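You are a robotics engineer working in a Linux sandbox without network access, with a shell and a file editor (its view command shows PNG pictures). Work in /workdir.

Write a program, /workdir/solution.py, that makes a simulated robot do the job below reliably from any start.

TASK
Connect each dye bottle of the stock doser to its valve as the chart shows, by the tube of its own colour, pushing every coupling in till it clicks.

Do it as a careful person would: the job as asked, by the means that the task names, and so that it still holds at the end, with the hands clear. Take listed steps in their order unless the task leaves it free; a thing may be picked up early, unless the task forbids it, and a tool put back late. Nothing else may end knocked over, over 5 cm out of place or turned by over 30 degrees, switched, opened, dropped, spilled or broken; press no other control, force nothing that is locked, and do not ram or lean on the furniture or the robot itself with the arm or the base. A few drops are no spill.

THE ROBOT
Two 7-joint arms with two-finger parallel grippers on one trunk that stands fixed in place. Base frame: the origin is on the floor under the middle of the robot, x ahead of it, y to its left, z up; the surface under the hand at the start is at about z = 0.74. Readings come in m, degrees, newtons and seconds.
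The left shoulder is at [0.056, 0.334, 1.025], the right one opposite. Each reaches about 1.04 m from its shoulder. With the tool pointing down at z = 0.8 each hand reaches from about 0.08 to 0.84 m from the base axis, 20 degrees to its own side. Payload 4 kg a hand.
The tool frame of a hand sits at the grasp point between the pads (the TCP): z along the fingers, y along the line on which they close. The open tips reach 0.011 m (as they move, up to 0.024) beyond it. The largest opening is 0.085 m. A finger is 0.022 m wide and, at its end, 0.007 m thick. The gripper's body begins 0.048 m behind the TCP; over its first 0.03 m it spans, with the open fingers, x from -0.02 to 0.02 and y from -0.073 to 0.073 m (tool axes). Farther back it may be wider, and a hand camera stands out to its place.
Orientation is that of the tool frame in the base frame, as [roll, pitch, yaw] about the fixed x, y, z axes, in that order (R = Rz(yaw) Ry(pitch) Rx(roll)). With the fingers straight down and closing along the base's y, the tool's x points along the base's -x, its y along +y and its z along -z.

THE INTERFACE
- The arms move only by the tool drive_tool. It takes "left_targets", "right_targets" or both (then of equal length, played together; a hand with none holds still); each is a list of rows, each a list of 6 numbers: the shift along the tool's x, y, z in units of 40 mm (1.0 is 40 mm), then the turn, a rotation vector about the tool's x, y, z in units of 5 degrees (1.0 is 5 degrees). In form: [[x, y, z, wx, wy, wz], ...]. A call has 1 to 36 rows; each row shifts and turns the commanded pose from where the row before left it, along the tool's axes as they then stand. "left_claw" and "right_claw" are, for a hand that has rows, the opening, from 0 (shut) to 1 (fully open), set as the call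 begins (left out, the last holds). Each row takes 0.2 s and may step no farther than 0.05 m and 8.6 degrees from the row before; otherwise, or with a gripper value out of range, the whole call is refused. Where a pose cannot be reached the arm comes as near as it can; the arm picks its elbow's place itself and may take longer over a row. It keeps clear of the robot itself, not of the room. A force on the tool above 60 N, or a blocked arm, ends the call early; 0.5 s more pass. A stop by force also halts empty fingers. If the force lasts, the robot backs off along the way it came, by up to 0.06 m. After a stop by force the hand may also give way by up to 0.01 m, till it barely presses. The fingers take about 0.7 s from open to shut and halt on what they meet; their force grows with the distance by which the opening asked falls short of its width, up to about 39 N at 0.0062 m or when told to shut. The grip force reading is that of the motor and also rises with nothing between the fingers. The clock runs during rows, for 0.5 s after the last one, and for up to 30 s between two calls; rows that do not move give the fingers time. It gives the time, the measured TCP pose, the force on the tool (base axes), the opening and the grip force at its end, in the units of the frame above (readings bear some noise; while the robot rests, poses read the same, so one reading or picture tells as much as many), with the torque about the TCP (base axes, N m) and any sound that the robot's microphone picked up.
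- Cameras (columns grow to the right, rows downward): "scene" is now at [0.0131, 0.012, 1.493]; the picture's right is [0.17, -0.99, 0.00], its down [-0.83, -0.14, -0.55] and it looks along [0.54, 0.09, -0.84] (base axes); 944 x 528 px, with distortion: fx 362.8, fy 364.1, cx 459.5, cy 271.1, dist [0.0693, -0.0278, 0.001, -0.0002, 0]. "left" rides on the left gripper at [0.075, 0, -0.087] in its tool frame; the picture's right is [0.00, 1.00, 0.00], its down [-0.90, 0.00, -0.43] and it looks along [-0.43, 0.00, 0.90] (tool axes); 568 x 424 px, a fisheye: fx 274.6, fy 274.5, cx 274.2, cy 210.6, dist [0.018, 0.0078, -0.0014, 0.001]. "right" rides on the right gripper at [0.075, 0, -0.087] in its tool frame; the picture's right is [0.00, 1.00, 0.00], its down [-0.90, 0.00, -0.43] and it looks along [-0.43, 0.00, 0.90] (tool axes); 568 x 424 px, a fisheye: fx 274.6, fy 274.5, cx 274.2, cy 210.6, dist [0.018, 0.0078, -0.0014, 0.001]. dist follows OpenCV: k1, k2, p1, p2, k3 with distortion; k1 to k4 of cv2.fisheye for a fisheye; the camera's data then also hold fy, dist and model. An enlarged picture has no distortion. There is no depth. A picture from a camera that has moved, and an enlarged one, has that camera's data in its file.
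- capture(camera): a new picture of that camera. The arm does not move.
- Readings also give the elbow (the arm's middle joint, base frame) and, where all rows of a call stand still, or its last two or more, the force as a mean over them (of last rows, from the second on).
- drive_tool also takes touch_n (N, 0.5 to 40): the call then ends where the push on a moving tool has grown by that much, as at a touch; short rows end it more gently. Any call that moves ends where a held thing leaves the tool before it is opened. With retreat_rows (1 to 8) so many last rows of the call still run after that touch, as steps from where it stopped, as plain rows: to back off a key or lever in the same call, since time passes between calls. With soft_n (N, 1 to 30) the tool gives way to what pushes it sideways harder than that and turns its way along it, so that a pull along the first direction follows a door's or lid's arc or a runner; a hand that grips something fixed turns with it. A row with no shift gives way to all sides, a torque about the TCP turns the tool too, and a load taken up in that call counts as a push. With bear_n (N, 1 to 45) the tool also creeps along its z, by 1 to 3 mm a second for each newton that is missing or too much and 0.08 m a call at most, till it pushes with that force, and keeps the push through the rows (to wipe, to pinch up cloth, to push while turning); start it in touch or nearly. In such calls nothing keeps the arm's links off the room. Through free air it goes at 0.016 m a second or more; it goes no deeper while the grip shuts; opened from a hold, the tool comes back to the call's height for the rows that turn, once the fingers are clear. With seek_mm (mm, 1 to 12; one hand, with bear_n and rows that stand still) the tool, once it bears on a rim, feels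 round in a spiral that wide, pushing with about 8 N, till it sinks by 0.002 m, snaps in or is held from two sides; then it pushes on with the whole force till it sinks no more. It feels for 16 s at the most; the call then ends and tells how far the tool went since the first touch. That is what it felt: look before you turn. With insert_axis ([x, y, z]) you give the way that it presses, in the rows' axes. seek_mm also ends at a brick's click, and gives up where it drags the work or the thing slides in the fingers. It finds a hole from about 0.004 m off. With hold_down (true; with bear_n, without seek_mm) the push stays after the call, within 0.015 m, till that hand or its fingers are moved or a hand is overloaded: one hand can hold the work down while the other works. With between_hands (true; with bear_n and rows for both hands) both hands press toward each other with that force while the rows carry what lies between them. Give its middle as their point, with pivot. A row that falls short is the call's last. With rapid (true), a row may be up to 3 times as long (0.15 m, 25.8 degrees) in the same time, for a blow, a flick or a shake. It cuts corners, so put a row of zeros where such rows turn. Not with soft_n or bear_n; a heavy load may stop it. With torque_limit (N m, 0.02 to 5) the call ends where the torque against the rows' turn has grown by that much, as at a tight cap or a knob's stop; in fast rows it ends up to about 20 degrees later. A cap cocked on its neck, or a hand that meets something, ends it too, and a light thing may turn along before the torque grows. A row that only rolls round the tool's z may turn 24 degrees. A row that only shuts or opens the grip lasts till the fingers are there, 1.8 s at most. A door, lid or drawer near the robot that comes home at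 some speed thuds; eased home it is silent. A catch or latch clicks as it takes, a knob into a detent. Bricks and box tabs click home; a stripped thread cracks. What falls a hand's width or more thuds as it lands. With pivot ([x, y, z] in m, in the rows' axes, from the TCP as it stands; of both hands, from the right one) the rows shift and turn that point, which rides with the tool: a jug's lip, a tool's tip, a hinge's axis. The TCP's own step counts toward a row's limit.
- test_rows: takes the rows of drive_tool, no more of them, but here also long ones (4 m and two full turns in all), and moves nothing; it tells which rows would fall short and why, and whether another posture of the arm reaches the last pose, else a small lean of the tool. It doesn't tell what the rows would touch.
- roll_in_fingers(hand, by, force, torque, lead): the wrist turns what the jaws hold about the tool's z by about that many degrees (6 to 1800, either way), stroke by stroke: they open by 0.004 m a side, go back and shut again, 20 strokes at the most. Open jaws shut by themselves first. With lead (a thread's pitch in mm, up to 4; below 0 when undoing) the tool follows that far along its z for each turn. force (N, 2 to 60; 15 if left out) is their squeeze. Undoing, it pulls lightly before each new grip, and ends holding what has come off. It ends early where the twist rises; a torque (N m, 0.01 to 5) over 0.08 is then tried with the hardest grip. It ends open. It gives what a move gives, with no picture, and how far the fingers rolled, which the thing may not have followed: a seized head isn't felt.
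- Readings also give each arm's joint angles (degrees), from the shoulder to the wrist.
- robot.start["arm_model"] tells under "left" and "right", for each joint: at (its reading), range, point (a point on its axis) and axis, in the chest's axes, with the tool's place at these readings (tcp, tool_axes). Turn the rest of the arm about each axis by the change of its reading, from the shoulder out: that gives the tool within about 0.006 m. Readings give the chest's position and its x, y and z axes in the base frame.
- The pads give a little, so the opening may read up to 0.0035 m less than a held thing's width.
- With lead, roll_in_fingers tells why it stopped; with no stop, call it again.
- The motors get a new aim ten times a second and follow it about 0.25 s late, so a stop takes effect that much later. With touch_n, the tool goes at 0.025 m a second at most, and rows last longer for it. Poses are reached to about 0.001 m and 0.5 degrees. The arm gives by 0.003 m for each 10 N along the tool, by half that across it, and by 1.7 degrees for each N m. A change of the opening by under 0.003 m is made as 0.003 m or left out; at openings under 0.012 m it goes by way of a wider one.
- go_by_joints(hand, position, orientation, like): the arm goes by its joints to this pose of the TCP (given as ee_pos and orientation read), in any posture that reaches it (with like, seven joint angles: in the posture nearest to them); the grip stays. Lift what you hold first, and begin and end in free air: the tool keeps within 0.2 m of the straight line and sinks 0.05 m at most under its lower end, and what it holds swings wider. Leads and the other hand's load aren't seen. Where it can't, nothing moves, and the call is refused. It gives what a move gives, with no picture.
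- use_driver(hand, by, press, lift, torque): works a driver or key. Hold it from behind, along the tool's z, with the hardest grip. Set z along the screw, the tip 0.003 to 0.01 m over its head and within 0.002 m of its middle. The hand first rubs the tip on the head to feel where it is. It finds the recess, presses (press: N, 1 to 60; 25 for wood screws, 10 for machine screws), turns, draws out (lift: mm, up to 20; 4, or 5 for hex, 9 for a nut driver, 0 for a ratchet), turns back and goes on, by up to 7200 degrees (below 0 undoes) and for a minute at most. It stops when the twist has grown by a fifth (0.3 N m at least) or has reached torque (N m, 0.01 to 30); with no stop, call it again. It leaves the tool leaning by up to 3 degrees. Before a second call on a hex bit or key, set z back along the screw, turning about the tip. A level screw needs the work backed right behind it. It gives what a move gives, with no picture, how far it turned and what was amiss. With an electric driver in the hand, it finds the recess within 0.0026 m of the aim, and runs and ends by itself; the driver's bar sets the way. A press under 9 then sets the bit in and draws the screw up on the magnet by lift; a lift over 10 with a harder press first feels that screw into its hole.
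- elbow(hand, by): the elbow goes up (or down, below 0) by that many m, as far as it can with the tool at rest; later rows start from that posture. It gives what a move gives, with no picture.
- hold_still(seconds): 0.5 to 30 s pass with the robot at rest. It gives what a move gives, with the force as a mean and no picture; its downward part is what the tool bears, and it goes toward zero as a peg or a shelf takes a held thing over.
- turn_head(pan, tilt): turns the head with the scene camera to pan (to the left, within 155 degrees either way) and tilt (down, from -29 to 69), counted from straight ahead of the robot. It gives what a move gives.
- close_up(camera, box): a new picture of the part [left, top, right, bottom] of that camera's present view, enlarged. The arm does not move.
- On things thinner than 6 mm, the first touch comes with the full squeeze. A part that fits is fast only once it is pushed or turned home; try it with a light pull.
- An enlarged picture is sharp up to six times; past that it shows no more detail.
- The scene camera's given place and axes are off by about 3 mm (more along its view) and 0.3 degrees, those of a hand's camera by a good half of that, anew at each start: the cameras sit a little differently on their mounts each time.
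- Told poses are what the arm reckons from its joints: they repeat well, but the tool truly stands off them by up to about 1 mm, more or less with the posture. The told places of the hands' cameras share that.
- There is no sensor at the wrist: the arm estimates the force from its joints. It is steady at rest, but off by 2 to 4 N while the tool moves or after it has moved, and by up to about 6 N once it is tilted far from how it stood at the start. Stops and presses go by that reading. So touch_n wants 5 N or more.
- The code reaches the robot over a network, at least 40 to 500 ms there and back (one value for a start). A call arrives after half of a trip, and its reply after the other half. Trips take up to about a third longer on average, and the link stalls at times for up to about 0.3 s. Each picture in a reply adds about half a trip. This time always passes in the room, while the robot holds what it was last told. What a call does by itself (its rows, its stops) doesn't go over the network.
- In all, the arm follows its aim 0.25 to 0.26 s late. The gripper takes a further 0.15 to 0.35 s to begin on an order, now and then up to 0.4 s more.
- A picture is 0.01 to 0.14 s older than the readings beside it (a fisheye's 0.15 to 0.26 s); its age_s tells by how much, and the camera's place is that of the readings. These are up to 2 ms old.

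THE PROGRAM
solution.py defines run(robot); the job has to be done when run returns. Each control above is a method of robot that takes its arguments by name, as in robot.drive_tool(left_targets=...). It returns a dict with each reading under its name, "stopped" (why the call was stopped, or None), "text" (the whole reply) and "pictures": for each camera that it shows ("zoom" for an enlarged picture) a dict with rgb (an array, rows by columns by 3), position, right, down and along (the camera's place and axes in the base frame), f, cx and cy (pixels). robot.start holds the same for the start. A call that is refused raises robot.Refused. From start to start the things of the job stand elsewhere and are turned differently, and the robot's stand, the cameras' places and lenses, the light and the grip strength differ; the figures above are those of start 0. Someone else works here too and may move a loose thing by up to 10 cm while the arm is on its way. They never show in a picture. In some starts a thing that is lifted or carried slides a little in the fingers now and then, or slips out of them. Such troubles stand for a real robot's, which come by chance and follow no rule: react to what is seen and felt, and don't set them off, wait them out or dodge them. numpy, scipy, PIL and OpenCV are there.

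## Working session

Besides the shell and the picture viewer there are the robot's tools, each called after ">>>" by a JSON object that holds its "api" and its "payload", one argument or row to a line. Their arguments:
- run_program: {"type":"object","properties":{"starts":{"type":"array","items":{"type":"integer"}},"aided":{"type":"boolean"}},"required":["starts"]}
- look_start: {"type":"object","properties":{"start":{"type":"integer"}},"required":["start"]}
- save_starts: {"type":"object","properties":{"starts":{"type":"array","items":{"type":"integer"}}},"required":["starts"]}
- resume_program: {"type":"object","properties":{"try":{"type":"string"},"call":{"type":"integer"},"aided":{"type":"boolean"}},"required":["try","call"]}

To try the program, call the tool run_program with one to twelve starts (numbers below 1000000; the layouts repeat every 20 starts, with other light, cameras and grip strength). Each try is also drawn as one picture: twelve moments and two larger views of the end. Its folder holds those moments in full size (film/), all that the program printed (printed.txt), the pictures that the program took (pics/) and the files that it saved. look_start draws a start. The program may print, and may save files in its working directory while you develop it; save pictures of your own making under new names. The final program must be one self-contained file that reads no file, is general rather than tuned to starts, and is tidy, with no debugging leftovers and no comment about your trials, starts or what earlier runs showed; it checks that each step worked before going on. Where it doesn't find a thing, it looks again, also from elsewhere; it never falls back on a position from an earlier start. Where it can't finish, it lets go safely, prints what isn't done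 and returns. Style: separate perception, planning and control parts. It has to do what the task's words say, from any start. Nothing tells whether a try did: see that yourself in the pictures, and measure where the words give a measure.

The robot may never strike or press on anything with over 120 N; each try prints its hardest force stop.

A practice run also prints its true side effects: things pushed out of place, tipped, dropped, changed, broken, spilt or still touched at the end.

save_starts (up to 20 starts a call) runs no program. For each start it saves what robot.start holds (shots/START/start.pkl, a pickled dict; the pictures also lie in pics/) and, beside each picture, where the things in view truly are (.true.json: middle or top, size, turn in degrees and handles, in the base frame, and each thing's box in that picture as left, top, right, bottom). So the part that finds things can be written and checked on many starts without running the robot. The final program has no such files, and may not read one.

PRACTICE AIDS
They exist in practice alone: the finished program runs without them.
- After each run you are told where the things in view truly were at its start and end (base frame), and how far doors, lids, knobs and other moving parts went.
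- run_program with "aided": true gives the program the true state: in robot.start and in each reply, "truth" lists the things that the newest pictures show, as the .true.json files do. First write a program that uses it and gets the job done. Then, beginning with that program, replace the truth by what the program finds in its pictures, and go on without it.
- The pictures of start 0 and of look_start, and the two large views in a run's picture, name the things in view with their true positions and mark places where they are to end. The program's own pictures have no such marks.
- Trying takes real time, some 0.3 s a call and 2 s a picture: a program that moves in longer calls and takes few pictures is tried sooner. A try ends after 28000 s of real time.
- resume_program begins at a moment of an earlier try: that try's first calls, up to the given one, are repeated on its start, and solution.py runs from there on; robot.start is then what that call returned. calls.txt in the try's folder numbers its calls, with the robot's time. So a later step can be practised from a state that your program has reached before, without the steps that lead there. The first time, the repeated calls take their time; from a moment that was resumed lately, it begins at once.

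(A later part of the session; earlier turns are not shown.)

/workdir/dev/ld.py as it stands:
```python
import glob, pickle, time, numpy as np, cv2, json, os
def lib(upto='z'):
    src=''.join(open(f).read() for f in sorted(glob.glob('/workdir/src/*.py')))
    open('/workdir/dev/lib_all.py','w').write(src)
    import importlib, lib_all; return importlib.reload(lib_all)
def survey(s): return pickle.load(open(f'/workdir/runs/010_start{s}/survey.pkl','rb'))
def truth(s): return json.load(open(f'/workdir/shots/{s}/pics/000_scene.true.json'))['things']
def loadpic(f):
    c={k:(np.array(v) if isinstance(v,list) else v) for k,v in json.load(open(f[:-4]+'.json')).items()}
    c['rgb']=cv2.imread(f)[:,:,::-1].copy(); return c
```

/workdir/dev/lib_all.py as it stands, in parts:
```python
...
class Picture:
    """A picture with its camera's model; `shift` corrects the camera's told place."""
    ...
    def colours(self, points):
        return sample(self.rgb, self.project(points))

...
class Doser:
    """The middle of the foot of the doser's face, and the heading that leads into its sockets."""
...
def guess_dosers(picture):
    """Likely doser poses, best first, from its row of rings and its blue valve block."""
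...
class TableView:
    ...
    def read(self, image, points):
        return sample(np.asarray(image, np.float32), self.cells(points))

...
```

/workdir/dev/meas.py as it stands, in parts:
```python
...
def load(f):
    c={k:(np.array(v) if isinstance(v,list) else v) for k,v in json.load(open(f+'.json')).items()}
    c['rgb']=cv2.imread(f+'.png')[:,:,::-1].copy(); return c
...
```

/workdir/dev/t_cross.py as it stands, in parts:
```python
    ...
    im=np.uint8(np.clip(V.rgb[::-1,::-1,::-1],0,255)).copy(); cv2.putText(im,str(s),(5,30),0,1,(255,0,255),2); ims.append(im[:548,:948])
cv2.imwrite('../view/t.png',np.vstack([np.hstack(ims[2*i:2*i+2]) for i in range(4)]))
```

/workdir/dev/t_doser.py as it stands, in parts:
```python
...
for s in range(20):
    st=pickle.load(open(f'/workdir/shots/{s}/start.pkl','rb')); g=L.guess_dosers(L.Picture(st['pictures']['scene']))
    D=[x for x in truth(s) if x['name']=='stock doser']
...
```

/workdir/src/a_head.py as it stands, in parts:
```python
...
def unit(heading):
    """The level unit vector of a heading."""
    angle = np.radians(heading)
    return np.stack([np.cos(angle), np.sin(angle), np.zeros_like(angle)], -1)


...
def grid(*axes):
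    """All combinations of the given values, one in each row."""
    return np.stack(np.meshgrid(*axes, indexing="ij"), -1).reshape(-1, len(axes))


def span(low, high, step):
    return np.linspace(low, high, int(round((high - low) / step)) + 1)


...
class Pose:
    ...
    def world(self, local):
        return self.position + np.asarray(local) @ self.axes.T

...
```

View /workdir/start0/pics/000_scene.png

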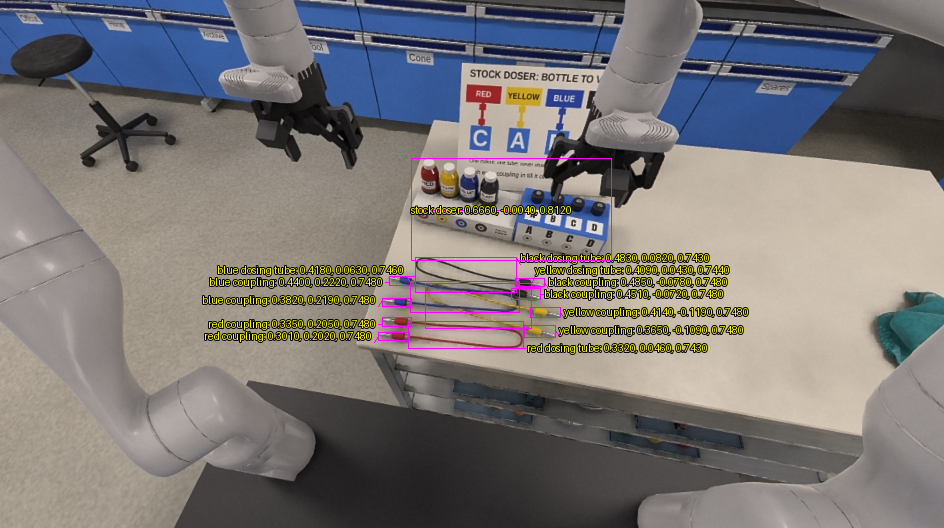

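```bash
cd /workdir && cat dev/montage.py dev/t_lay.py | head -60; ls view; cat sim/tubes.py | head -120
```

```text
import pickle, numpy as np, cv2, json
ims=[]
for s in range(4,20):
    d=pickle.load(open(f'shots/{s}/start.pkl','rb'))
    p=d['pictures']['scene']
    im=p['rgb'][:,:,::-1].copy()
    t=json.load(open(f'shots/{s}/pics/000_scene.true.json'))['things']
    b=np.array([x['box'] for x in t]); 
    cx=(b[:,0].min()+b[:,2].max())//2; y1=min(528,b[:,3].max()+20)
    x0=int(np.clip(cx-200,0,944-400)); y0=max(0,y1-400)
    c=np.zeros((400,400,3),np.uint8); cc=im[y0:y1,x0:x0+400]; c[:cc.shape[0],:cc.shape[1]]=cc
    cv2.putText(c,str(s),(10,30),0,1,(0,0,255),2)
    ims.append(c)
cv2.imwrite('view/m1.png',np.vstack([np.hstack(ims[4*i:4*i+4]) for i in range(4)]))
from ld import *; L=lib(); ims=[]
for s in range(10):
    o=survey(s)
    g=L.guess_dosers(L.Picture(o['scene']))
    d,n=L.fit_doser([L.Picture(o['chart'])],g[0],L.SLOTS,0.012)
    V=L.TableView(L.Picture(o['table']),d.world((0.04,0.17,0)),np.array([0.23,0.3]),0.001,[])
    im=np.uint8(V.rgb[::-1,::-1,::-1]).copy(); cv2.putText(im,str(s),(5,20),0,.7,(255,0,255),2); ims.append(im)
ims+=[ims[0]*0]*2
cv2.imwrite('../view/u.png',np.vstack([np.hstack(ims[3*i:3*i+3]) for i in range(4)]))
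a.png
m0.png
m1.png
m2.png
m3.png
m4.png
t.png
t2.png
u.png
"""My own rough model of the tubes, for comparing strategies. Table top at z=0, base x/y."""
import mujoco, numpy as np, json, cv2
from scipy.spatial.transform import Rotation as R
COL=('red','yellow','blue','black'); N=20; LEN=0.53
BOT=dict(red=.21,yellow=.158,blue=.106,black=.054); VAL=dict(red=-.1615,yellow=-.0655,blue=-.2095,black=-.1135)
def unit(h): return np.array([np.cos(np.radians(h)),np.sin(np.radians(h)),0])
def wrap(a): return (a+180)%360-180
def layout(s):
    T=list({(t['name'],tuple(t['centre'])):t for c in ('scene','left','right') for t in json.load(open(f'/workdir/shots/{s}/pics/000_{c}.true.json'))['things']}.values())
    D=[t for t in T if t['name']=='stock doser'][0]; h=D['yaw']+90
    face=np.array(D['centre'])-0.063*unit(h); face[2]=0; U={}
    for c in COL:
        cs=np.array([t['centre'] for t in T if t['name']==c+' coupling']); tb=[t for t in T if t['name']==c+' dosing tube']
        m=cs.mean(0); w=m-np.array(tb[0]['centre']); hd=np.degrees(np.arctan2(w[1],w[0]))
        p=m-0.0127*unit(hd); U[c]=(p[:2],hd)
    near=min(U['red'][0][0]-0.06,face[0]-0.33); left=max(U['blue'][0][1],U['red'][0][1])+0.065
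    return dict(face=face,h=h,U=U,near=near,left=left)
def rest():
    l=LEN/N; turn=np.zeros(N+1); m=N//2
    turn[m-1:m+2]=(48,90,48); turn[[m-4,m+4]]=-3
    return l,turn
class Sim:
    def __init__(s,lay,EI=4.5e-4,w=0.022,mc=0.008,mu=0.7,GJ=0.7,seed=0,only=COL):
        s.lay=lay; l,turn=rest(); s.l=l; rng=np.random.default_rng(seed); k=EI/l; s.cols=only
        hd=np.cumsum(turn)[:N]; gap=l*np.sin(np.radians(hd)).sum()
        def coup(name,sg): # body x axis: sg*pin direction
            return f'''<geom type="cylinder" size=".0085" fromto="{-sg*.013} 0 0 {sg*.016} 0 0" mass="{mc*.75}" condim="6" friction="{mu} 1e-3 1e-4"/><geom type="capsule" size=".003" fromto="{sg*.016} 0 0 {sg*.042} 0 0" mass="{mc*.2}"/><geom type="capsule" size=".0037" fromto="{-sg*.018} 0 0 {-sg*.013} 0 0" mass="{mc*.05}"/><site name="{name}" quat="{'1 0 0 0' if sg>0 else '0 0 0 1'}"/>'''
        b=''; eq=''
        J=f'<joint type="ball" stiffness="{k}" damping="{k*0.04}" armature="{k*1e-4}"/>'
        for c in only:
            p,h=lay['U'][c]; h=h+rng.normal(0,2); p=np.r_[p+rng.normal(0,.004,2),0]+unit(h+90)*gap/2+(0,0,.0165)
            q=R.from_euler('yz',(3.0,h+180),degrees=True).as_quat(scalar_first=True)
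            b+=f'<body name="{c}0" pos="{p[0]} {p[1]} {p[2]}" quat="{q[0]} {q[1]} {q[2]} {q[3]}"><freejoint/>'+coup(c+'0',-1)
            for i in range(N):
                b+=f'<body name="{c}_{i}" pos="{.0215 if i==0 else l} 0 0" euler="0 0 {turn[i]}">'+(J if i else J.replace(f'stiffness="{k}"',f'stiffness="{2*k}"'))+f'<geom type="capsule" size=".0025" fromto="0 0 0 {l} 0 0" mass="{w*l}"/>'
            b+=f'<body name="{c}1" pos="{l+.0215} 0 0">'+J.replace('<joint','<joint pos="-.0215 0 0"').replace(f'stiffness="{k}"',f'stiffness="{2*k}"')+coup(c+'1',1)+'</body>'*(N+2)
            for e in '01':
                b+=f'<body name="m{c}{e}" mocap="true"><site name="m{c}{e}"/></body>'
                eq+=f'<weld name="{c}{e}" site1="{c}{e}" site2="m{c}{e}" active="false" solref="0.006 1" solimp="0.99 0.999 0.001" torquescale="0.3"/>'
        f=lay['face']+0.06*unit(lay['h'])
        x=f'''<mujoco><option timestep="0.003" integrator="implicitfast" iterations="30" tolerance="1e-6" cone="pyramidal" jacobian="sparse"/>
        <default><geom friction="{mu} 1e-3 1e-5" solref="0.008 1" solimp="0.97 0.995 0.001"/></default><worldbody>
        <geom type="box" pos="{lay['near']+.5} {lay['left']-.8} -.015" size=".5 .8 .015"/>
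        <geom type="box" pos="{f[0]} {f[1]} .044" size=".06 .24 .04" euler="0 0 {lay['h']}"/>
        <body name="hand" mocap="true" pos="0 0 1"><geom type="box" pos="0 .016 .05" size=".011 .006 .056"/><geom type="box" pos="0 -.016 .05" size=".011 .006 .056"/></body>
        {b}</worldbody><equality>{eq}</equality></mujoco>'''
        s.m=mujoco.MjModel.from_xml_string(x); s.d=mujoco.MjData(s.m); s.plugged={}; s.frames=[]; s.fmax=0
        s.step(0.8)
    def step(s,t): mujoco.mj_step(s.m,s.d,int(t/0.003))
    def pos(s,e): return s.d.site(e).xpos.copy()
    def mat(s,e): return s.d.site(e).xmat.reshape(3,3).copy()
    def head(s,e): a=s.mat(e)[:,0]; return np.degrees(np.arctan2(a[1],a[0]))
    def line(s,c): return np.array([s.d.body(f'{c}_{i}').xpos for i in range(N)]+[s.pos(c+'1')-.0215*s.mat(c+'1')[:,0]])
    def dense(s,c):
        P=s.line(c); t=np.linspace(0,N,5*N+1); return np.stack([np.interp(t,np.arange(N+1),P[:,k]) for k in range(3)],1)
    def loc(s,p): v=p-s.lay['face']; return np.array([v@unit(s.lay['h']+90),-v@unit(s.lay['h']),v[2]])
    def world(s,l,o,z): return s.lay['face']+l*unit(s.lay['h']+90)-o*unit(s.lay['h'])+(0,0,z)
    def ends(s,c): return sorted([e for e in (c+'0',c+'1') if e not in s.plugged],key=lambda e:s.loc(s.pos(e))[1])
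    def grab(s,e):
        s.e=e; s.p=s.pos(e); s.h=s.head(e); A=s.mat(e); s.tilt=np.degrees(np.arcsin(A[2,0]))
        s.roll=(R.from_euler('yz',(-s.tilt,s.h),degrees=True).inv()*R.from_matrix(A))
        s._set(); s.d.eq_active[s.m.equality(e).id]=1
    def _set(s,hand=True):
        i=s.m.body('m'+s.e).mocapid[0]; s.d.mocap_pos[i]=s.p
        s.d.mocap_quat[i]=(R.from_euler('yz',(-s.tilt,s.h),degrees=True)*s.roll).as_quat(scalar_first=True)
    def move(s,p,h=None,v=0.13):
        p0,h0,t0=s.p.copy(),s.h,s.tilt; h=h0 if h is None else h
        n=int(max(np.linalg.norm(p-p0)/v,abs(h-h0)/90,0.1)/0.012)+1
        for a in np.arange(1,n+1)/n:
            s.p=p0+(p-p0)*a; s.h=h0+(h-h0)*a; s.tilt=t0*(1-a); s._set(); mujoco.mj_step(s.m,s.d,4)
        s.step(0.09)
        rows=(s.d.efc_type==0)&(s.d.efc_id==s.m.equality(s.e).id); s.fmax=max(s.fmax,np.linalg.norm(s.d.efc_force[rows][:3]))
    def drop(s): s.d.eq_active[s.m.equality(s.e).id]=0; s.step(0.4)
    def plug(s,e,slot,z=0.077,via=(),turn=0):
        s.grab(e); H=s.h+wrap(s.lay['h']-s.h)+turn; s.move(np.r_[s.p[:2],z]); h0=s.h
        for p,share in via: s.move(s.world(*p),h0+(H-h0)*share)
        s.move(s.world(slot,.073,z),H); s.move(s.world(slot,.073,.033)); s.move(s.world(slot,.047,.033))
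        s.plugged[e]=slot
        for g in range(s.m.ngeom):
            if s.m.geom_bodyid[g]==s.m.body(e).id and abs(s.m.geom_size[g,0]-.003)<1e-5: s.m.geom_contype[g]=s.m.geom_conaffinity[g]=0
        s.move(s.world(slot,.0175,.033)); s.step(0.2)
    def carry(s,e,p,h,z=0.032):
        s.grab(e); s.move(np.r_[s.p[:2],z]); s.move(np.r_[p[:2],z],s.h+wrap(h-s.h)); s.move(np.r_[p[:2],.0087]); s.drop()
    def state(s,e):
        """. clean, c crowded (pin is free), B buried, D at the doser, E off the table"""
        p=s.pos(e); A=s.mat(e); h=s.head(e)
        if p[2]<0.002 or p[0]<s.lay['near']-.005 or p[1]>s.lay['left']+.005: return 'E'
        l,o,_=s.loc(p); across=abs(np.sin(np.radians(h-s.lay['h'])))
        if abs(l)<.29 and o<.035+.04*across: return 'D'
        pts=[]
        for c in s.cols:
            P=s.dense(c); pts.append(P[6:] if e==c+'0' else P[:-6] if e==c+'1' else P)
            for k in '01':
                if c+k!=e:
                    q,B=s.pos(c+k),s.mat(c+k); sd=unit(s.head(c+k)+90)
                    pts+=[q+np.outer(np.linspace(-.013,.016,5),B[:,0])+d*sd for d in (-.006,0,.006)]+[q+np.outer([.025,.035,.043],B[:,0])]
        P=np.concatenate(pts)-p; a,b=P@unit(h),np.abs(P@unit(h+90))
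        if not ((abs(a)<.014)&(b<.021)).any() and p[2]<.012: return '.'
        if not ((abs(a-.033)<.013)&(b<.015)).any(): return 'c'
        return 'B'
    def draw(s,label='',sc=420):
        W,H=int(.85*sc),int(.56*sc); im=np.full((H,W,3),150,np.uint8); f=s.lay['face']
        def px(p): return tuple(int(v*16) for v in ((f[1]+.38-p[1])*sc,(f[0]+.08-p[0])*sc))
        cv2.fillPoly(im,[np.array([px(p) for p in ((s.lay['near'],s.lay['left']),(2,s.lay['left']),(2,-2),(s.lay['near'],-2))])],(225,230,235),shift=4)
        cv2.fillPoly(im,[np.array([px(s.world(l,o,0)) for l,o in ((.24,0),(-.24,0),(-.24,-.12),(.24,-.12))])],(200,180,160),shift=4)
        segs=[]; C=dict(red=(30,30,200),yellow=(0,190,230),blue=(200,70,20),black=(30,30,30))
        for c in s.cols:
            P=s.dense(c); segs+=[((a[2]+b[2])/2,a,b,C[c],2) for a,b in zip(P,P[1:])]
            for k in '01':
                p,x=s.pos(c+k),s.mat(c+k)[:,0]; segs+=[(p[2]-1e-4,p-.021*x,p+.044*x,(130,130,130),2),(p[2],p-.008*x,p+.009*x,C[c],6)]
        for z,a,b,c,t in sorted(segs,key=lambda x:x[0]): cv2.line(im,px(a),px(b),c,t,cv2.LINE_AA,4)
        cv2.putText(im,label,(3,H-5),0,.42,(160,0,160),1,cv2.LINE_AA); s.frames.append(im); return im
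def sheet(rows,path='/workdir/view/t.png'):
    n=max(map(len,rows)); cv2.imwrite(path,np.vstack([np.hstack(r+[r[0]*0]*(n-len(r))) for r in rows]))
```

```bash
cd /workdir/dev && cat > t_all.py <<'E'
from ld import *; L=lib(); ims=[]
for s in range(20):
    st=pickle.load(open(f'/workdir/shots/{s}/start.pkl','rb'))
    T=[t for c in ('scene','left','right') for t in json.load(open(f'/workdir/shots/{s}/pics/000_{c}.true.json'))['things']]
    D=[t for t in T if t['name']=='stock doser'][0]; h=D['yaw']+90
    f=np.array(D['centre'])-0.063*L.unit(h); d=L.Doser(f[0],f[1],h)
    P=L.Picture(st['pictures']['scene'])
    pts=d.world(L.grid(L.span(-0.06,0.40,0.00125),L.span(0.38,-0.24,-0.00155),[0.006])[:,[1,0,2]])
    im=np.uint8(P.colours(pts).reshape(369,-1,3)[:,:,::-1]).copy(); im=cv2.resize(im,(400,297)); cv2.putText(im,str(s),(3,20),0,.7,(255,0,255),2); ims.append(im)
cv2.imwrite('../view/t.png',np.vstack([np.hstack(ims[5*i:5*i+5]) for i in range(4)]))
E
python t_all.py
```

```text
Traceback (most recent call last):
  File "/workdir/dev/t_all.py", line 5, in <module>
    D=[t for t in T if t['name']=='stock doser'][0]; h=D['yaw']+90
      ~~~~~~~~~~~~~~~~~~~~~~~~~~~~~~~~~~~~~~~~~~^^^
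IndexError: list index out of range
```

View /workdir/view/t.png

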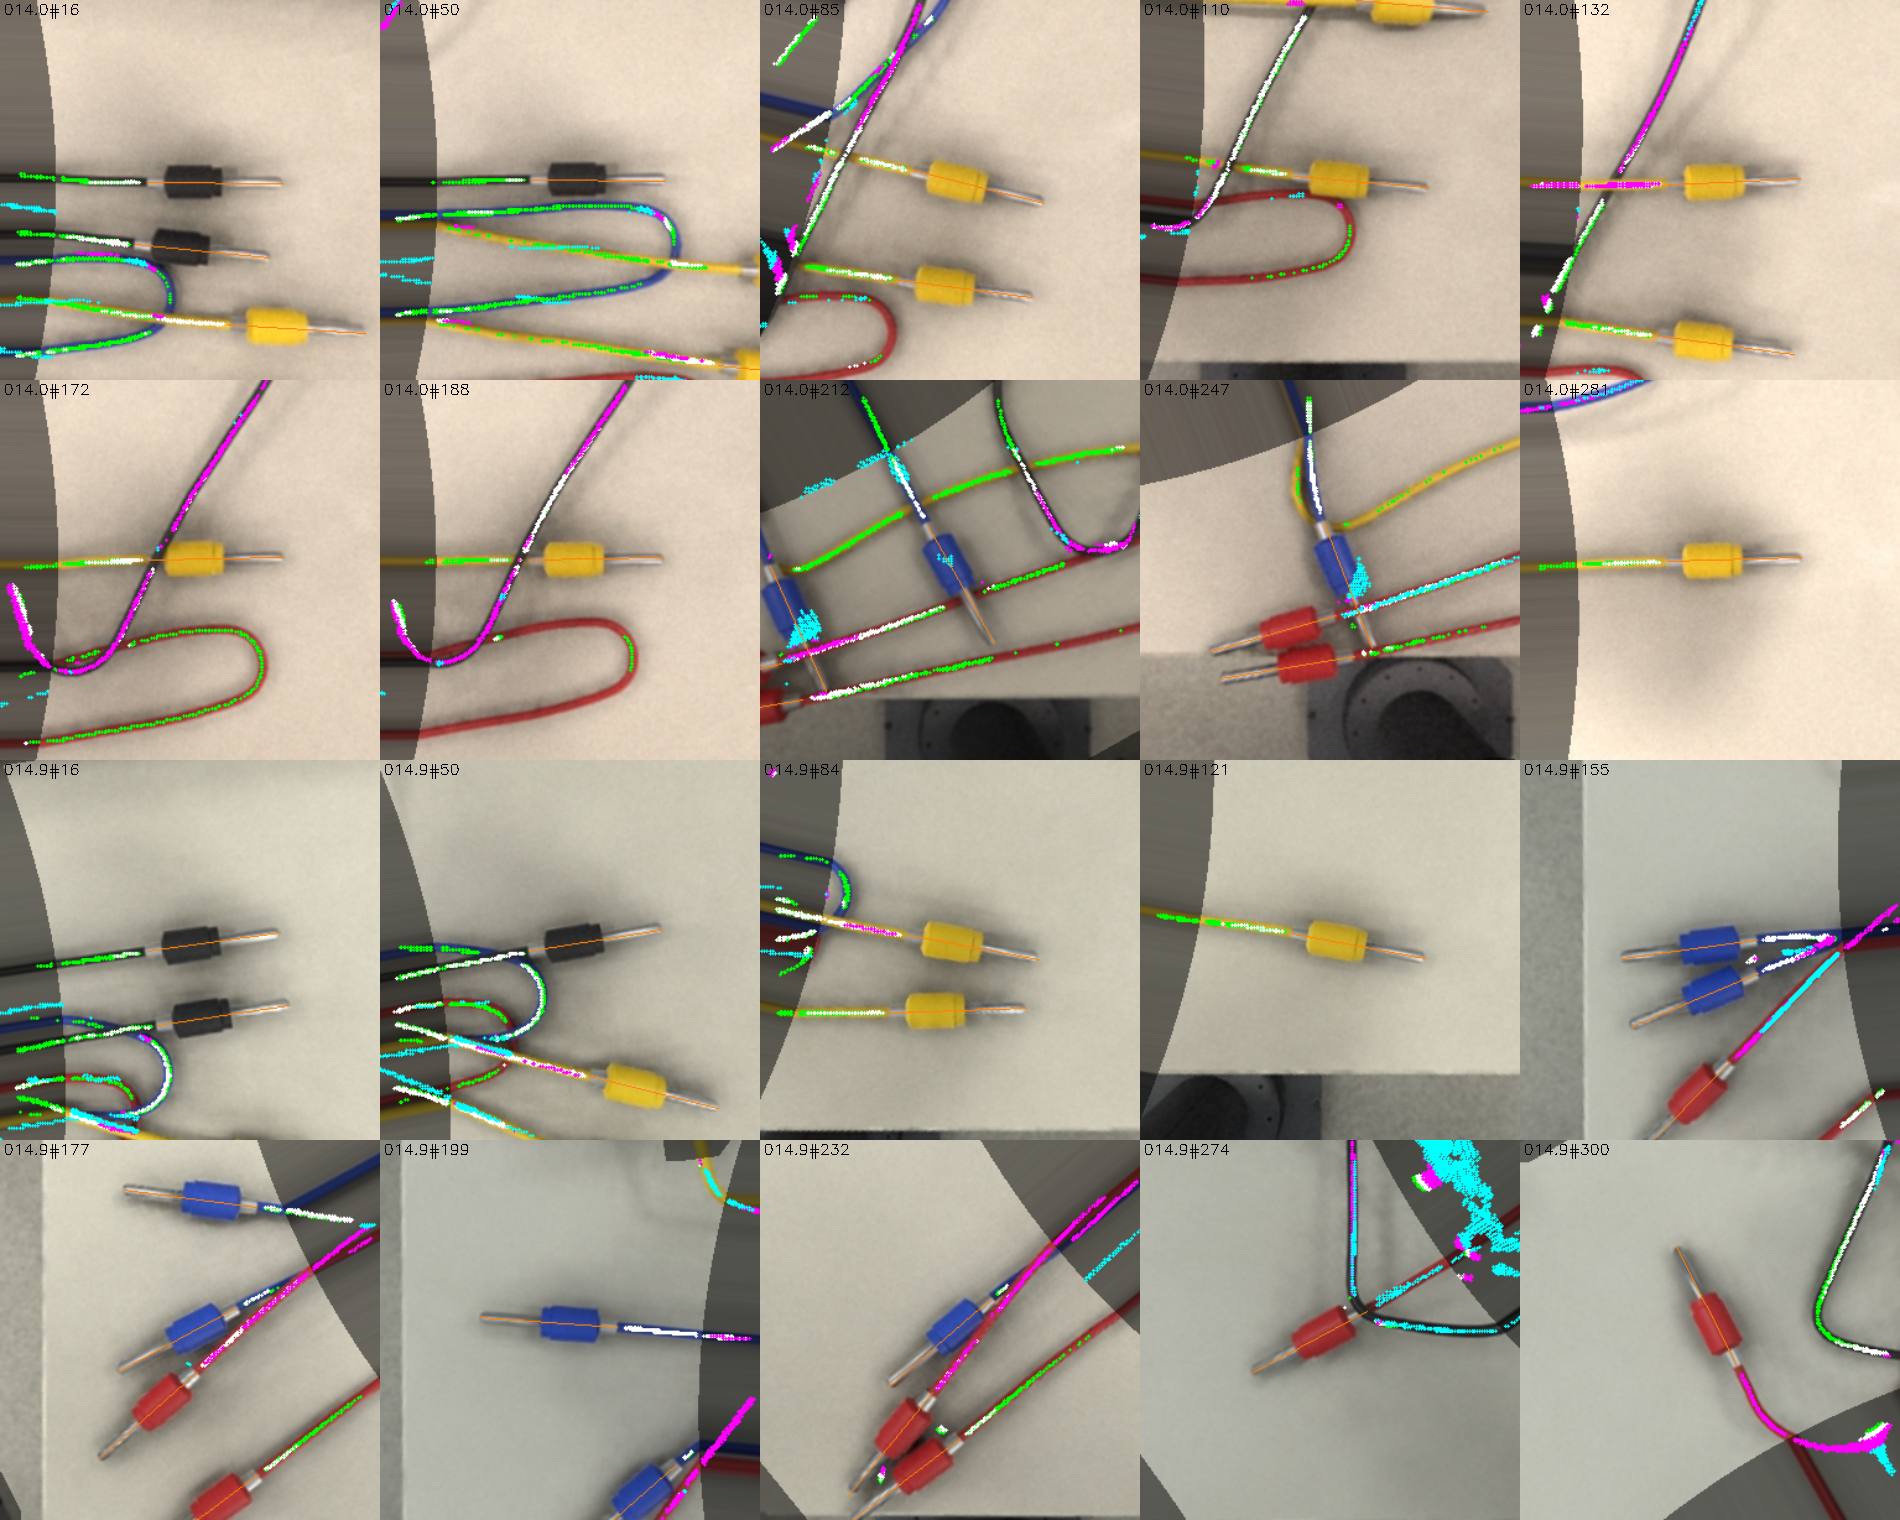

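```bash
cd /workdir/dev && python - <<'E'
s=open('t_all.py').read()
s=s.replace("""    D=[t for t in T if t['name']=='stock doser'][0]; h=D['yaw']+90
    f=np.array(D['centre'])-0.063*L.unit(h); d=L.Doser(f[0],f[1],h)
    P=L.Picture(st['pictures']['scene'])
""","""    P=L.Picture(st['pictures']['scene']); D=[t for t in T if t['name']=='stock doser']
    if D: D=D[0]; h=D['yaw']+90; f=np.array(D['centre'])-0.063*L.unit(h); d=L.Doser(f[0],f[1],h)
    else: d=L.guess_dosers(P)[0]
""")
open('t_all.py','w').write(s)
E
python t_all.py
```

```text
(no output)
```

View /workdir/view/t.png

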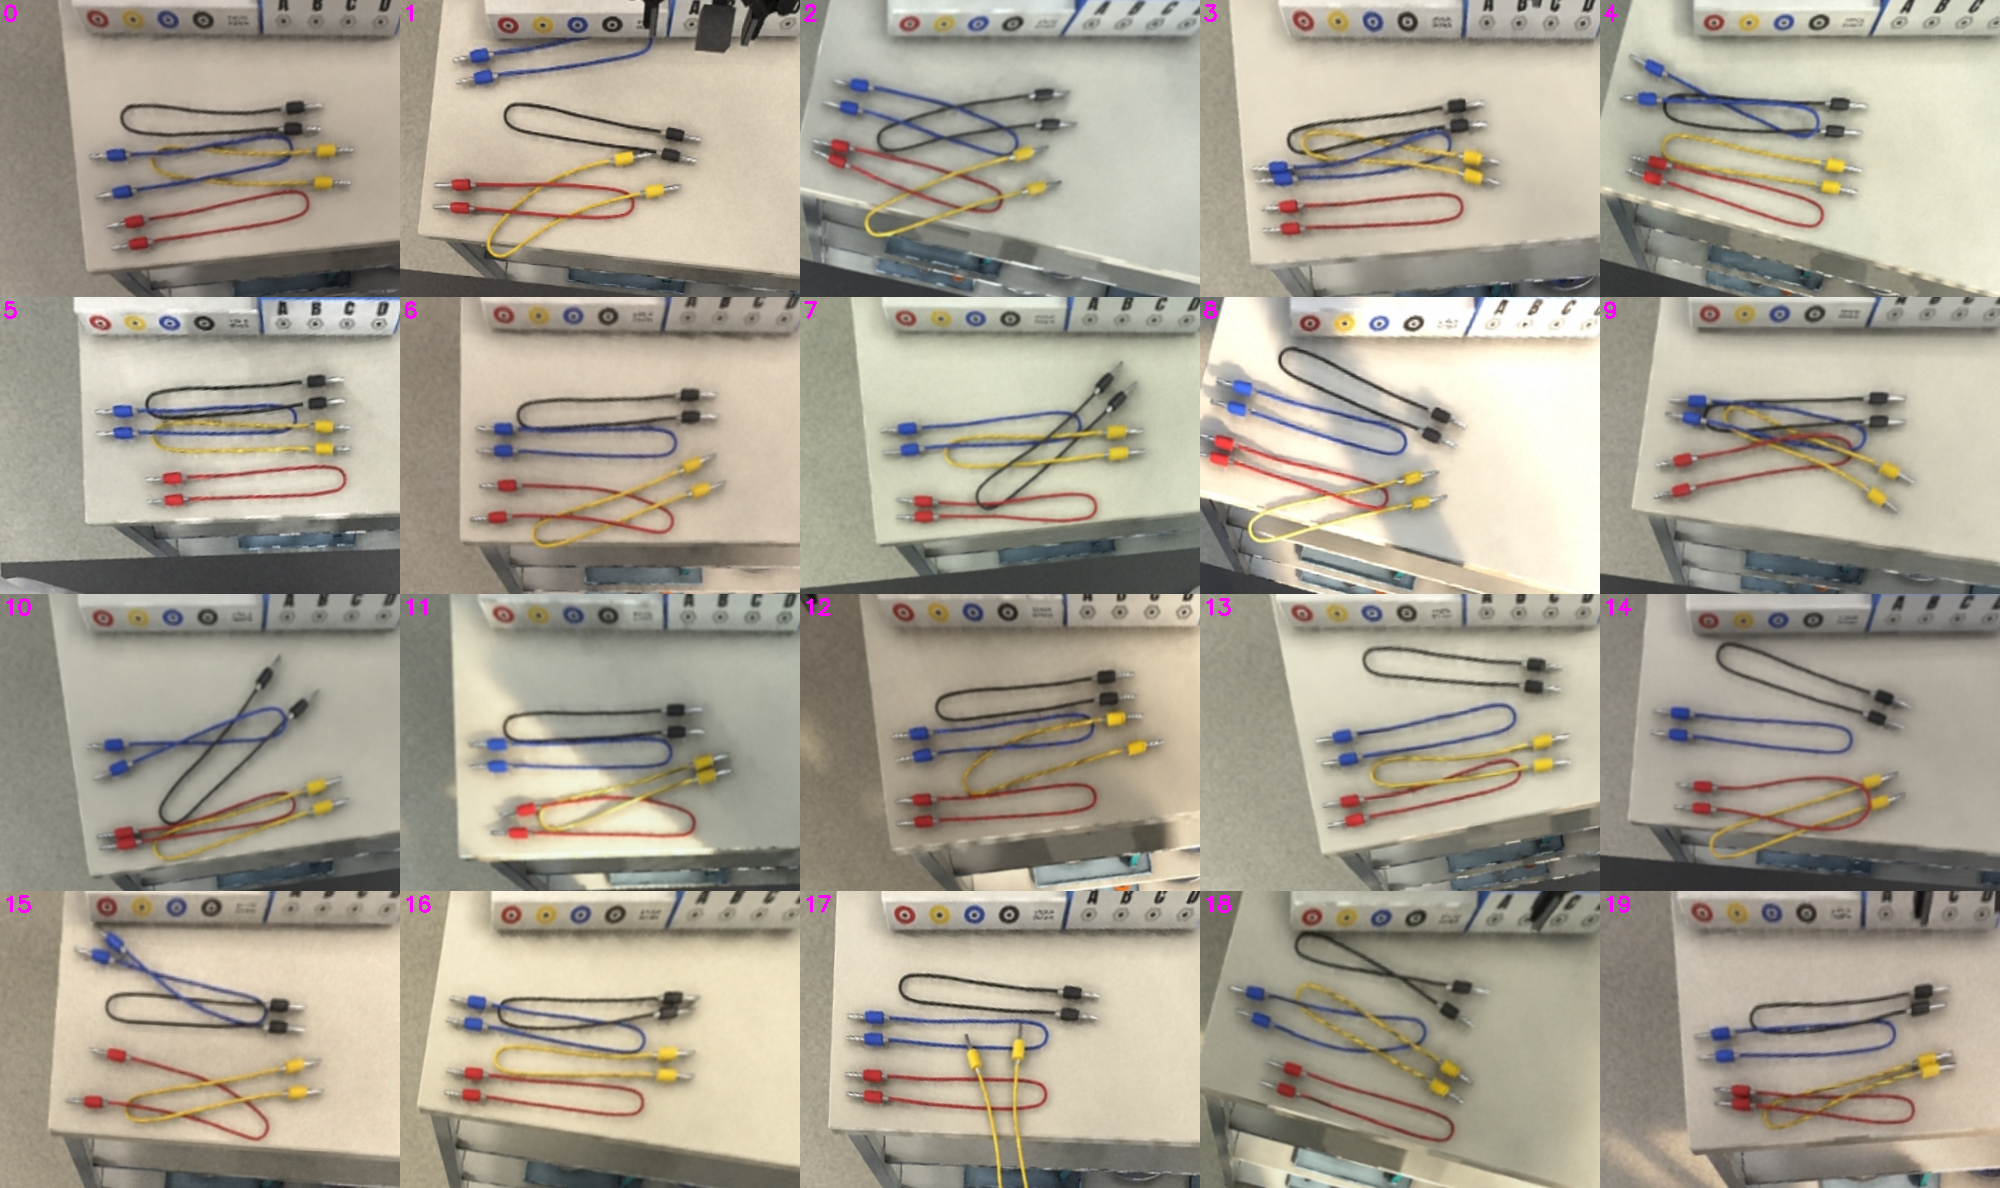

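```bash
cd /workdir && tail -60 solution.py; cat runs/016_start2/printed.txt | tail -30; python - <<'E'
import pickle,glob,collections
C=collections.Counter()
for f in glob.glob('runs/01[234]*/log.pkl'):
    for n,kw,q in pickle.load(open(f,'rb'))[1]:
        if isinstance(q,dict):
            for l in q['text'].split('\n'):
                if not l.startswith(('left','right','chest','head','time')) and n in('drive_tool','go_by_joints'): C[__import__('re').sub(r'[\d.]+','#',l)[:150]]+=1
for k,v in C.most_common(): print(v,k)
E
```

```text
        if not self.push_home(hand, socket_pose(doser, slot, hold, 0.0), rest):
            if arms.go(hand, socket_pose(doser, slot, hold, VIEW_GAP), step=0.003,
                       touch_n=self.SNAG_FORCE)["stopped"]:
                self.release(hand)
            raise Trouble(f"the {colour} coupling did not click")
        self.clicked[slot] = colour
        self.release(hand)

    def push_on(self, hand, coupling, slot):
        """Take hold of a coupling that stands in its socket, and see that it is home."""
        arms = self.arms
        coupling = replace(coupling, centre=coupling.at(-0.006))
        grasped = self.pick(hand, coupling, coupling.heading, Grasp(BY_BODY, 0.0, 0.027, 0.0))
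        _, (ahead, _, _) = self.check_hold(hand, grasped, coupling.colour)
        mouth = socket_pose(self.doser, slot, grasped.corrected(ahead, 0.0), 0.0)
        pushed = self.push_home(hand, mouth, arms.force(hand))
        if pushed or gap_from(mouth, arms.pose(hand)) < SEATED_GAP + 0.005:
            self.clicked[slot] = coupling.colour
        self.release(hand)

    def push_home(self, hand, mouth, rest):
        """Push along the pin until the coupling clicks; tells whether it did.

        `mouth` is the hand's pose with the pin's tip at the socket, `rest` the force in free air.
        """
        arms, ahead = self.arms, unit(mouth.heading)
        for _ in range(20):
            reply = arms.nudge(hand, 0.003 * ahead)
            push, gap = (rest - arms.force(hand)) @ ahead, gap_from(mouth, arms.pose(hand))
            clicked = "snap" in reply["text"] or "click" in reply["text"]
            if (clicked or reply["stopped"] or gap < SEATED_GAP - 0.01
                    or push > (self.PUSH_FORCE if gap < ENTERED_GAP else self.SNAG_FORCE)):
                break
        arms.nudge(hand, -0.0004 * max(push, 0.0) * ahead)
        return clicked


def run(robot):
    job = Job(robot)
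    try:
        job.run()
    except (Trouble, robot.Refused) as trouble:
        print(f"Stopped: {trouble}.")
    missing = job.missing()
    print(f"Not done: {', '.join(missing)}." if missing else "All four tubes are connected.")

class Reach:
    def __init__(s,*a): pass
GZ,GY,GL=0.2,0.2,0.05
def run(robot):
    arms=Arms(robot); h='right'; P0=arms.pose(h); u=unit(P0.heading); v=unit(P0.heading+90); rest=arms.force(h); off=np.array([0,0,.019])
    out=[]; cur=0
    for _ in range(24):
        F=arms.force(h)-rest; want=GL*max(-F@u,0); w=want-cur; cur=want; A=arms.axes(h)
        sh=0.002*u+GZ*1e-3*F[2]*UP+GY*1e-3*(F@v)*v
        r=arms.drive(h,[np.r_[sh@A/0.04,0,-w/5,0].tolist()],pivot=off.tolist())
        F=arms.force(h)-rest; P=arms.pose(h); d=(P.world(off)-P0.world(off))*1e3
        out.append(f'{d@u:.0f}:{-F@u:.0f},{F@v:.0f},{F[2]:.0f}(z{d[2]:.1f} {P.lean-P0.lean:.1f})'+'*'*('snap' in r['text']))
        if -F@u>30 or 'snap' in r['text']: break
    print(' '.join(out))
2:-0,-0,0(z0.1 0.0) 4:3,-0,1(z0.2 -0.2) 4:5,-0,2(z0.1 -0.2) 5:7,-1,3(z-0.0 -0.3) 9:3,-0,0(z0.2 -0.3) 10:3,0,1(z0.1 -0.3) 10:7,1,2(z0.2 -0.5) 11:8,0,1(z0.7 -0.7) 12:12,1,2(z0.6 -0.9) 12:14,1,3(z0.5 -0.9) 13:14,0,1(z0.3 -0.6) 13:18,-0,3(z0.5 -0.7) 20:9,1,-1(z0.3 -0.5) 21:11,1,0(z0.4 -1.0) 23:12,-0,-0(z0.5 -1.1)*
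74 heard: snap
29 stopped in row # (right hand): the force on the tool changed by as much as was asked; the commanded pose now lies on the row's line, as far along as t
15 stopped in row # (left hand): the force on the tool changed by as much as was asked; the commanded pose now lies on the row's line, as far along as th
3 heard: thud
1 the left tool went since the first touch: [#, #, #]
1 stopped in row # (left hand): it sank and bears again, or is held from two sides; the commanded pose is now the measured one
1 stopped in row # (left hand): the held thing left the tool; the commanded pose is now the measured one
1 the left tool went since the first touch: [#, #, -#]
```

```bash
cd /workdir && python - <<'E'
import pickle,glob,collections,numpy as np
for f in sorted(glob.glob('runs/01[234]*/log.pkl')):
    LOG=pickle.load(open(f,'rb'))[1]
    for i,(n,kw,q) in enumerate(LOG):
        if 'seek_mm' in kw:
            print(f,i)
            for n,kw,q in LOG[i-2:i+7]:
                if n=='drive_tool': print('  ',{k:v for k,v in kw.items() if 'targets' not in k},q['left_ee_pos'],q['left_contact_force'],q['time_s'],[l[:90] for l in q['text'].split('\n') if not l.startswith(('left','right','chest','head','time'))])
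E
python dev/slips.py '014_*' | head -30; cat dev/slips.py
```

```text
runs/013_start0/log.pkl 200
   {} [0.5508, 0.1161, 0.79] [-24.9, 5.5, 6.1] 427.3 []
   {'touch_n': 10} [0.5644, 0.1169, 0.7874] [-0.7, -1.1, -0.1] 429.8 ['stopped in row 9 (left hand): the force on the tool changed by as much as was asked; the c']
   {'bear_n': 10, 'seek_mm': 6, 'insert_axis': [-0.9816085339580914, -0.00716311443353295, 0.1907704795094335]} [0.5648, 0.1171, 0.7819] [-9.8, -0.8, 2.2] 446.8 ['the left tool went since the first touch: [0.0002, 0.0003, -0.0054]']
   {} [0.5649, 0.117, 0.7819] [-13.3, 0.1, 3.5] 447.7 []
   {} [0.565, 0.117, 0.782] [-19.0, 1.4, 5.4] 448.6 []
   {} [0.5654, 0.1169, 0.7815] [-22.2, 2.7, 4.5] 449.4 []
   {} [0.5662, 0.1168, 0.7802] [-26.2, 3.7, 6.9] 450.2 []
   {} [0.5668, 0.1169, 0.779] [-29.3, 4.3, 4.5] 451.1 []
   {} [0.5678, 0.1166, 0.7771] [-32.4, 7.1, 2.7] 452.0 []
runs/014_start9/log.pkl 317
   {} [0.5047, 0.0884, 0.7879] [-0.6, 0.4, -1.5] 559.7 []
   {'touch_n': 10} [0.5154, 0.0894, 0.7895] [-0.7, 1.3, 1.0] 562.7 ['stopped in row 9 (left hand): the force on the tool changed by as much as was asked; the c']
   {'bear_n': 10, 'seek_mm': 6, 'insert_axis': [-0.9455162134346725, -0.0022352946380404283, 0.32556734109864255]} [0.524, 0.0906, 0.791] [-1.0, 0.1, -1.6] 566.1 ['the left tool went since the first touch: [0.0085, 0.0011, 0.0015]', 'stopped in row 1 (left hand): it sank and bears again, or is held from two sides; the comm']
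   {} [0.5241, 0.0906, 0.7912] [-6.9, 1.0, 0.4] 567.1 []
   {} [0.5242, 0.0906, 0.7913] [-12.5, 2.2, 2.4] 568.0 []
   {} [0.5243, 0.0905, 0.7915] [-17.2, 2.1, 3.9] 569.1 []
   {} [0.5245, 0.0905, 0.7913] [-22.4, 2.8, 5.3] 570.1 []
   {} [0.5246, 0.0906, 0.7913] [-26.0, 2.4, 6.3] 571.1 []
   {} [0.5333, 0.0917, 0.7894] [-17.1, 1.4, 1.1] 572.0 []
== 014_start0
right yellow coupling #96:-11,-0,20,t89 #98:-13,0,18,t97 #99:-13,0,19,t97 #102:-13,0,18,t102 #103:-13,0,18,t102 #103:-13,0,18,t102
right yellow coupling #143:-8,-0,21,t81 #145:-8,0,21,t91 #146:-8,0,21,t91 #148:-9,0,21,t91 #149:-9,-0,21,t91 #150:-8,0,21,t91 #164:-8,1,21,t92
right yellow coupling #199:-13,0,21,t90 #201:-12,1,20,t83 #204:-13,0,20,t93 #205:-13,-0,19,t93 #205:-13,-0,19,t93
left blue coupling #223:-13,-0,21,t91 #225:-11,0,21,t91 #226:-13,-1,21,t91 #228:-12,-1,21,t91 #229:-12,-1,20,t91 #230:-12,-1,21,t91 #240:-12,-2,21,t91
== 014_start2
right yellow coupling #173:-9,0,22,t90 #175:-9,1,21,t90 #177:-10,0,22,t90 #178:-10,0,21,t90 #179:-10,1,21,t90 #180:-9,1,21,t90 #200:-3,-0,18,t90
left blue coupling #256:-12,-0,22,t81 #258:-14,0,22,t91 #260:-13,-0,22,t90 #261:-14,-0,22,t91 #262:-13,0,22,t91 #263:-13,-0,21,t91 #274:-13,-0,22,t90
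== 014_start3
right yellow coupling #194:-12,0,21,t86 #196:-12,-0,21,t91 #197:-13,0,20,t91 #199:-13,1,21,t92 #200:-13,-0,21,t91 #201:-13,0,21,t91 #213:-13,-0,21,t92
== 014_start5
== 014_start6
right black coupling #83:-9,1,19,t90 #85:-11,1,19,t91 #87:-11,1,19,t91 #88:-11,1,19,t91 #89:-11,1,19,t91 #90:-10,0,20,t91 #100:-11,1,19,t91
right yellow coupling #133:-9,1,20,t87 #135:-11,1,21,t87 #137:-11,1,20,t88 #138:-11,1,20,t87 #139:-11,1,21,t87 #140:-11,1,21,t88 #150:-11,1,20,t90
== 014_start9
right yellow coupling #96:-9,0,21,t83 #98:-9,-1,20,t90 #99:-9,0,20,t90 #101:-9,-0,21,t90 #102:-9,-0,20,t90 #103:-9,-0,20,t90 #115:-10,-0,20,t91
left red coupling #285:-4,0,17,t72 #287:-4,-1,16,t90 #288:-4,-0,16,t93 #291:-4,1,16,t74 #292:-4,1,16,t72 #293:-4,0,17,t72 #293:-4,0,17,t72
left red coupling #312:-8,1,20,t80 #314:-8,-0,20,t87 #316:-8,-0,21,t87 #317:-9,-0,20,t87 #318:-8,-0,21,t87 #319:-8,-0,21,t87 #329:-8,0,19,t90
right red coupling #346:-9,0,21,t81 #348:-10,0,22,t87 #349:-10,-0,22,t91 #351:-10,-1,22,t91 #352:-11,-0,21,t91 #353:-10,-1,22,t91 #367:-10,-1,20,t91
# usage: slips.py RUNGLOB [-v]; in-hand position of the nearest coupling (truth) while a hand holds one
import pickle,sys,glob,numpy as np
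from scipy.spatial.transform import Rotation as R
for d in sorted(glob.glob(f'/workdir/runs/{sys.argv[1]}')):
    try: st,log=pickle.load(open(d+'/log.pkl','rb'))
    except Exception as e: continue
    print('==',d.split('/')[-1]); cur={'left':[], 'right':[]}
    def flush(h):
        c=cur[h]
        if len(c)>1:
            a=np.array([x[2:] for x in c]); dev=np.abs(a-a[0]).max(0)
            if '-v' in sys.argv or dev[:3].max()>2.5 or dev[3]>4:
                print(h,c[0][1],' '.join(f'#{x[0]}:{x[2]:.0f},{x[3]:.0f},{x[4]:.0f},t{x[5]:.0f}' for x in c[:6]+c[-1:]))
        cur[h]=[]
    for i,(n,kw,r) in enumerate(log,1):
        if n!='drive_tool' or not isinstance(r,dict) or not r.get('truth'): continue
        for h in cur:
            if r[h+'_grip_force']>10:
                p=np.array(r[h+'_ee_pos']); A=R.from_euler('xyz',r[h+'_orientation'],degrees=True).as_matrix()
                C=[t for t in r['truth'] if t['name'].endswith('coupling')]
                t=min(C,key=lambda t:np.linalg.norm(t['centre']-(p+A@(-0.011,0,0.02))))
                cur[h].append((i,t['name'],*((t['centre']-p)@A*1e3),t['tilt']))
            else: flush(h)
    for h in cur: flush(h)
```

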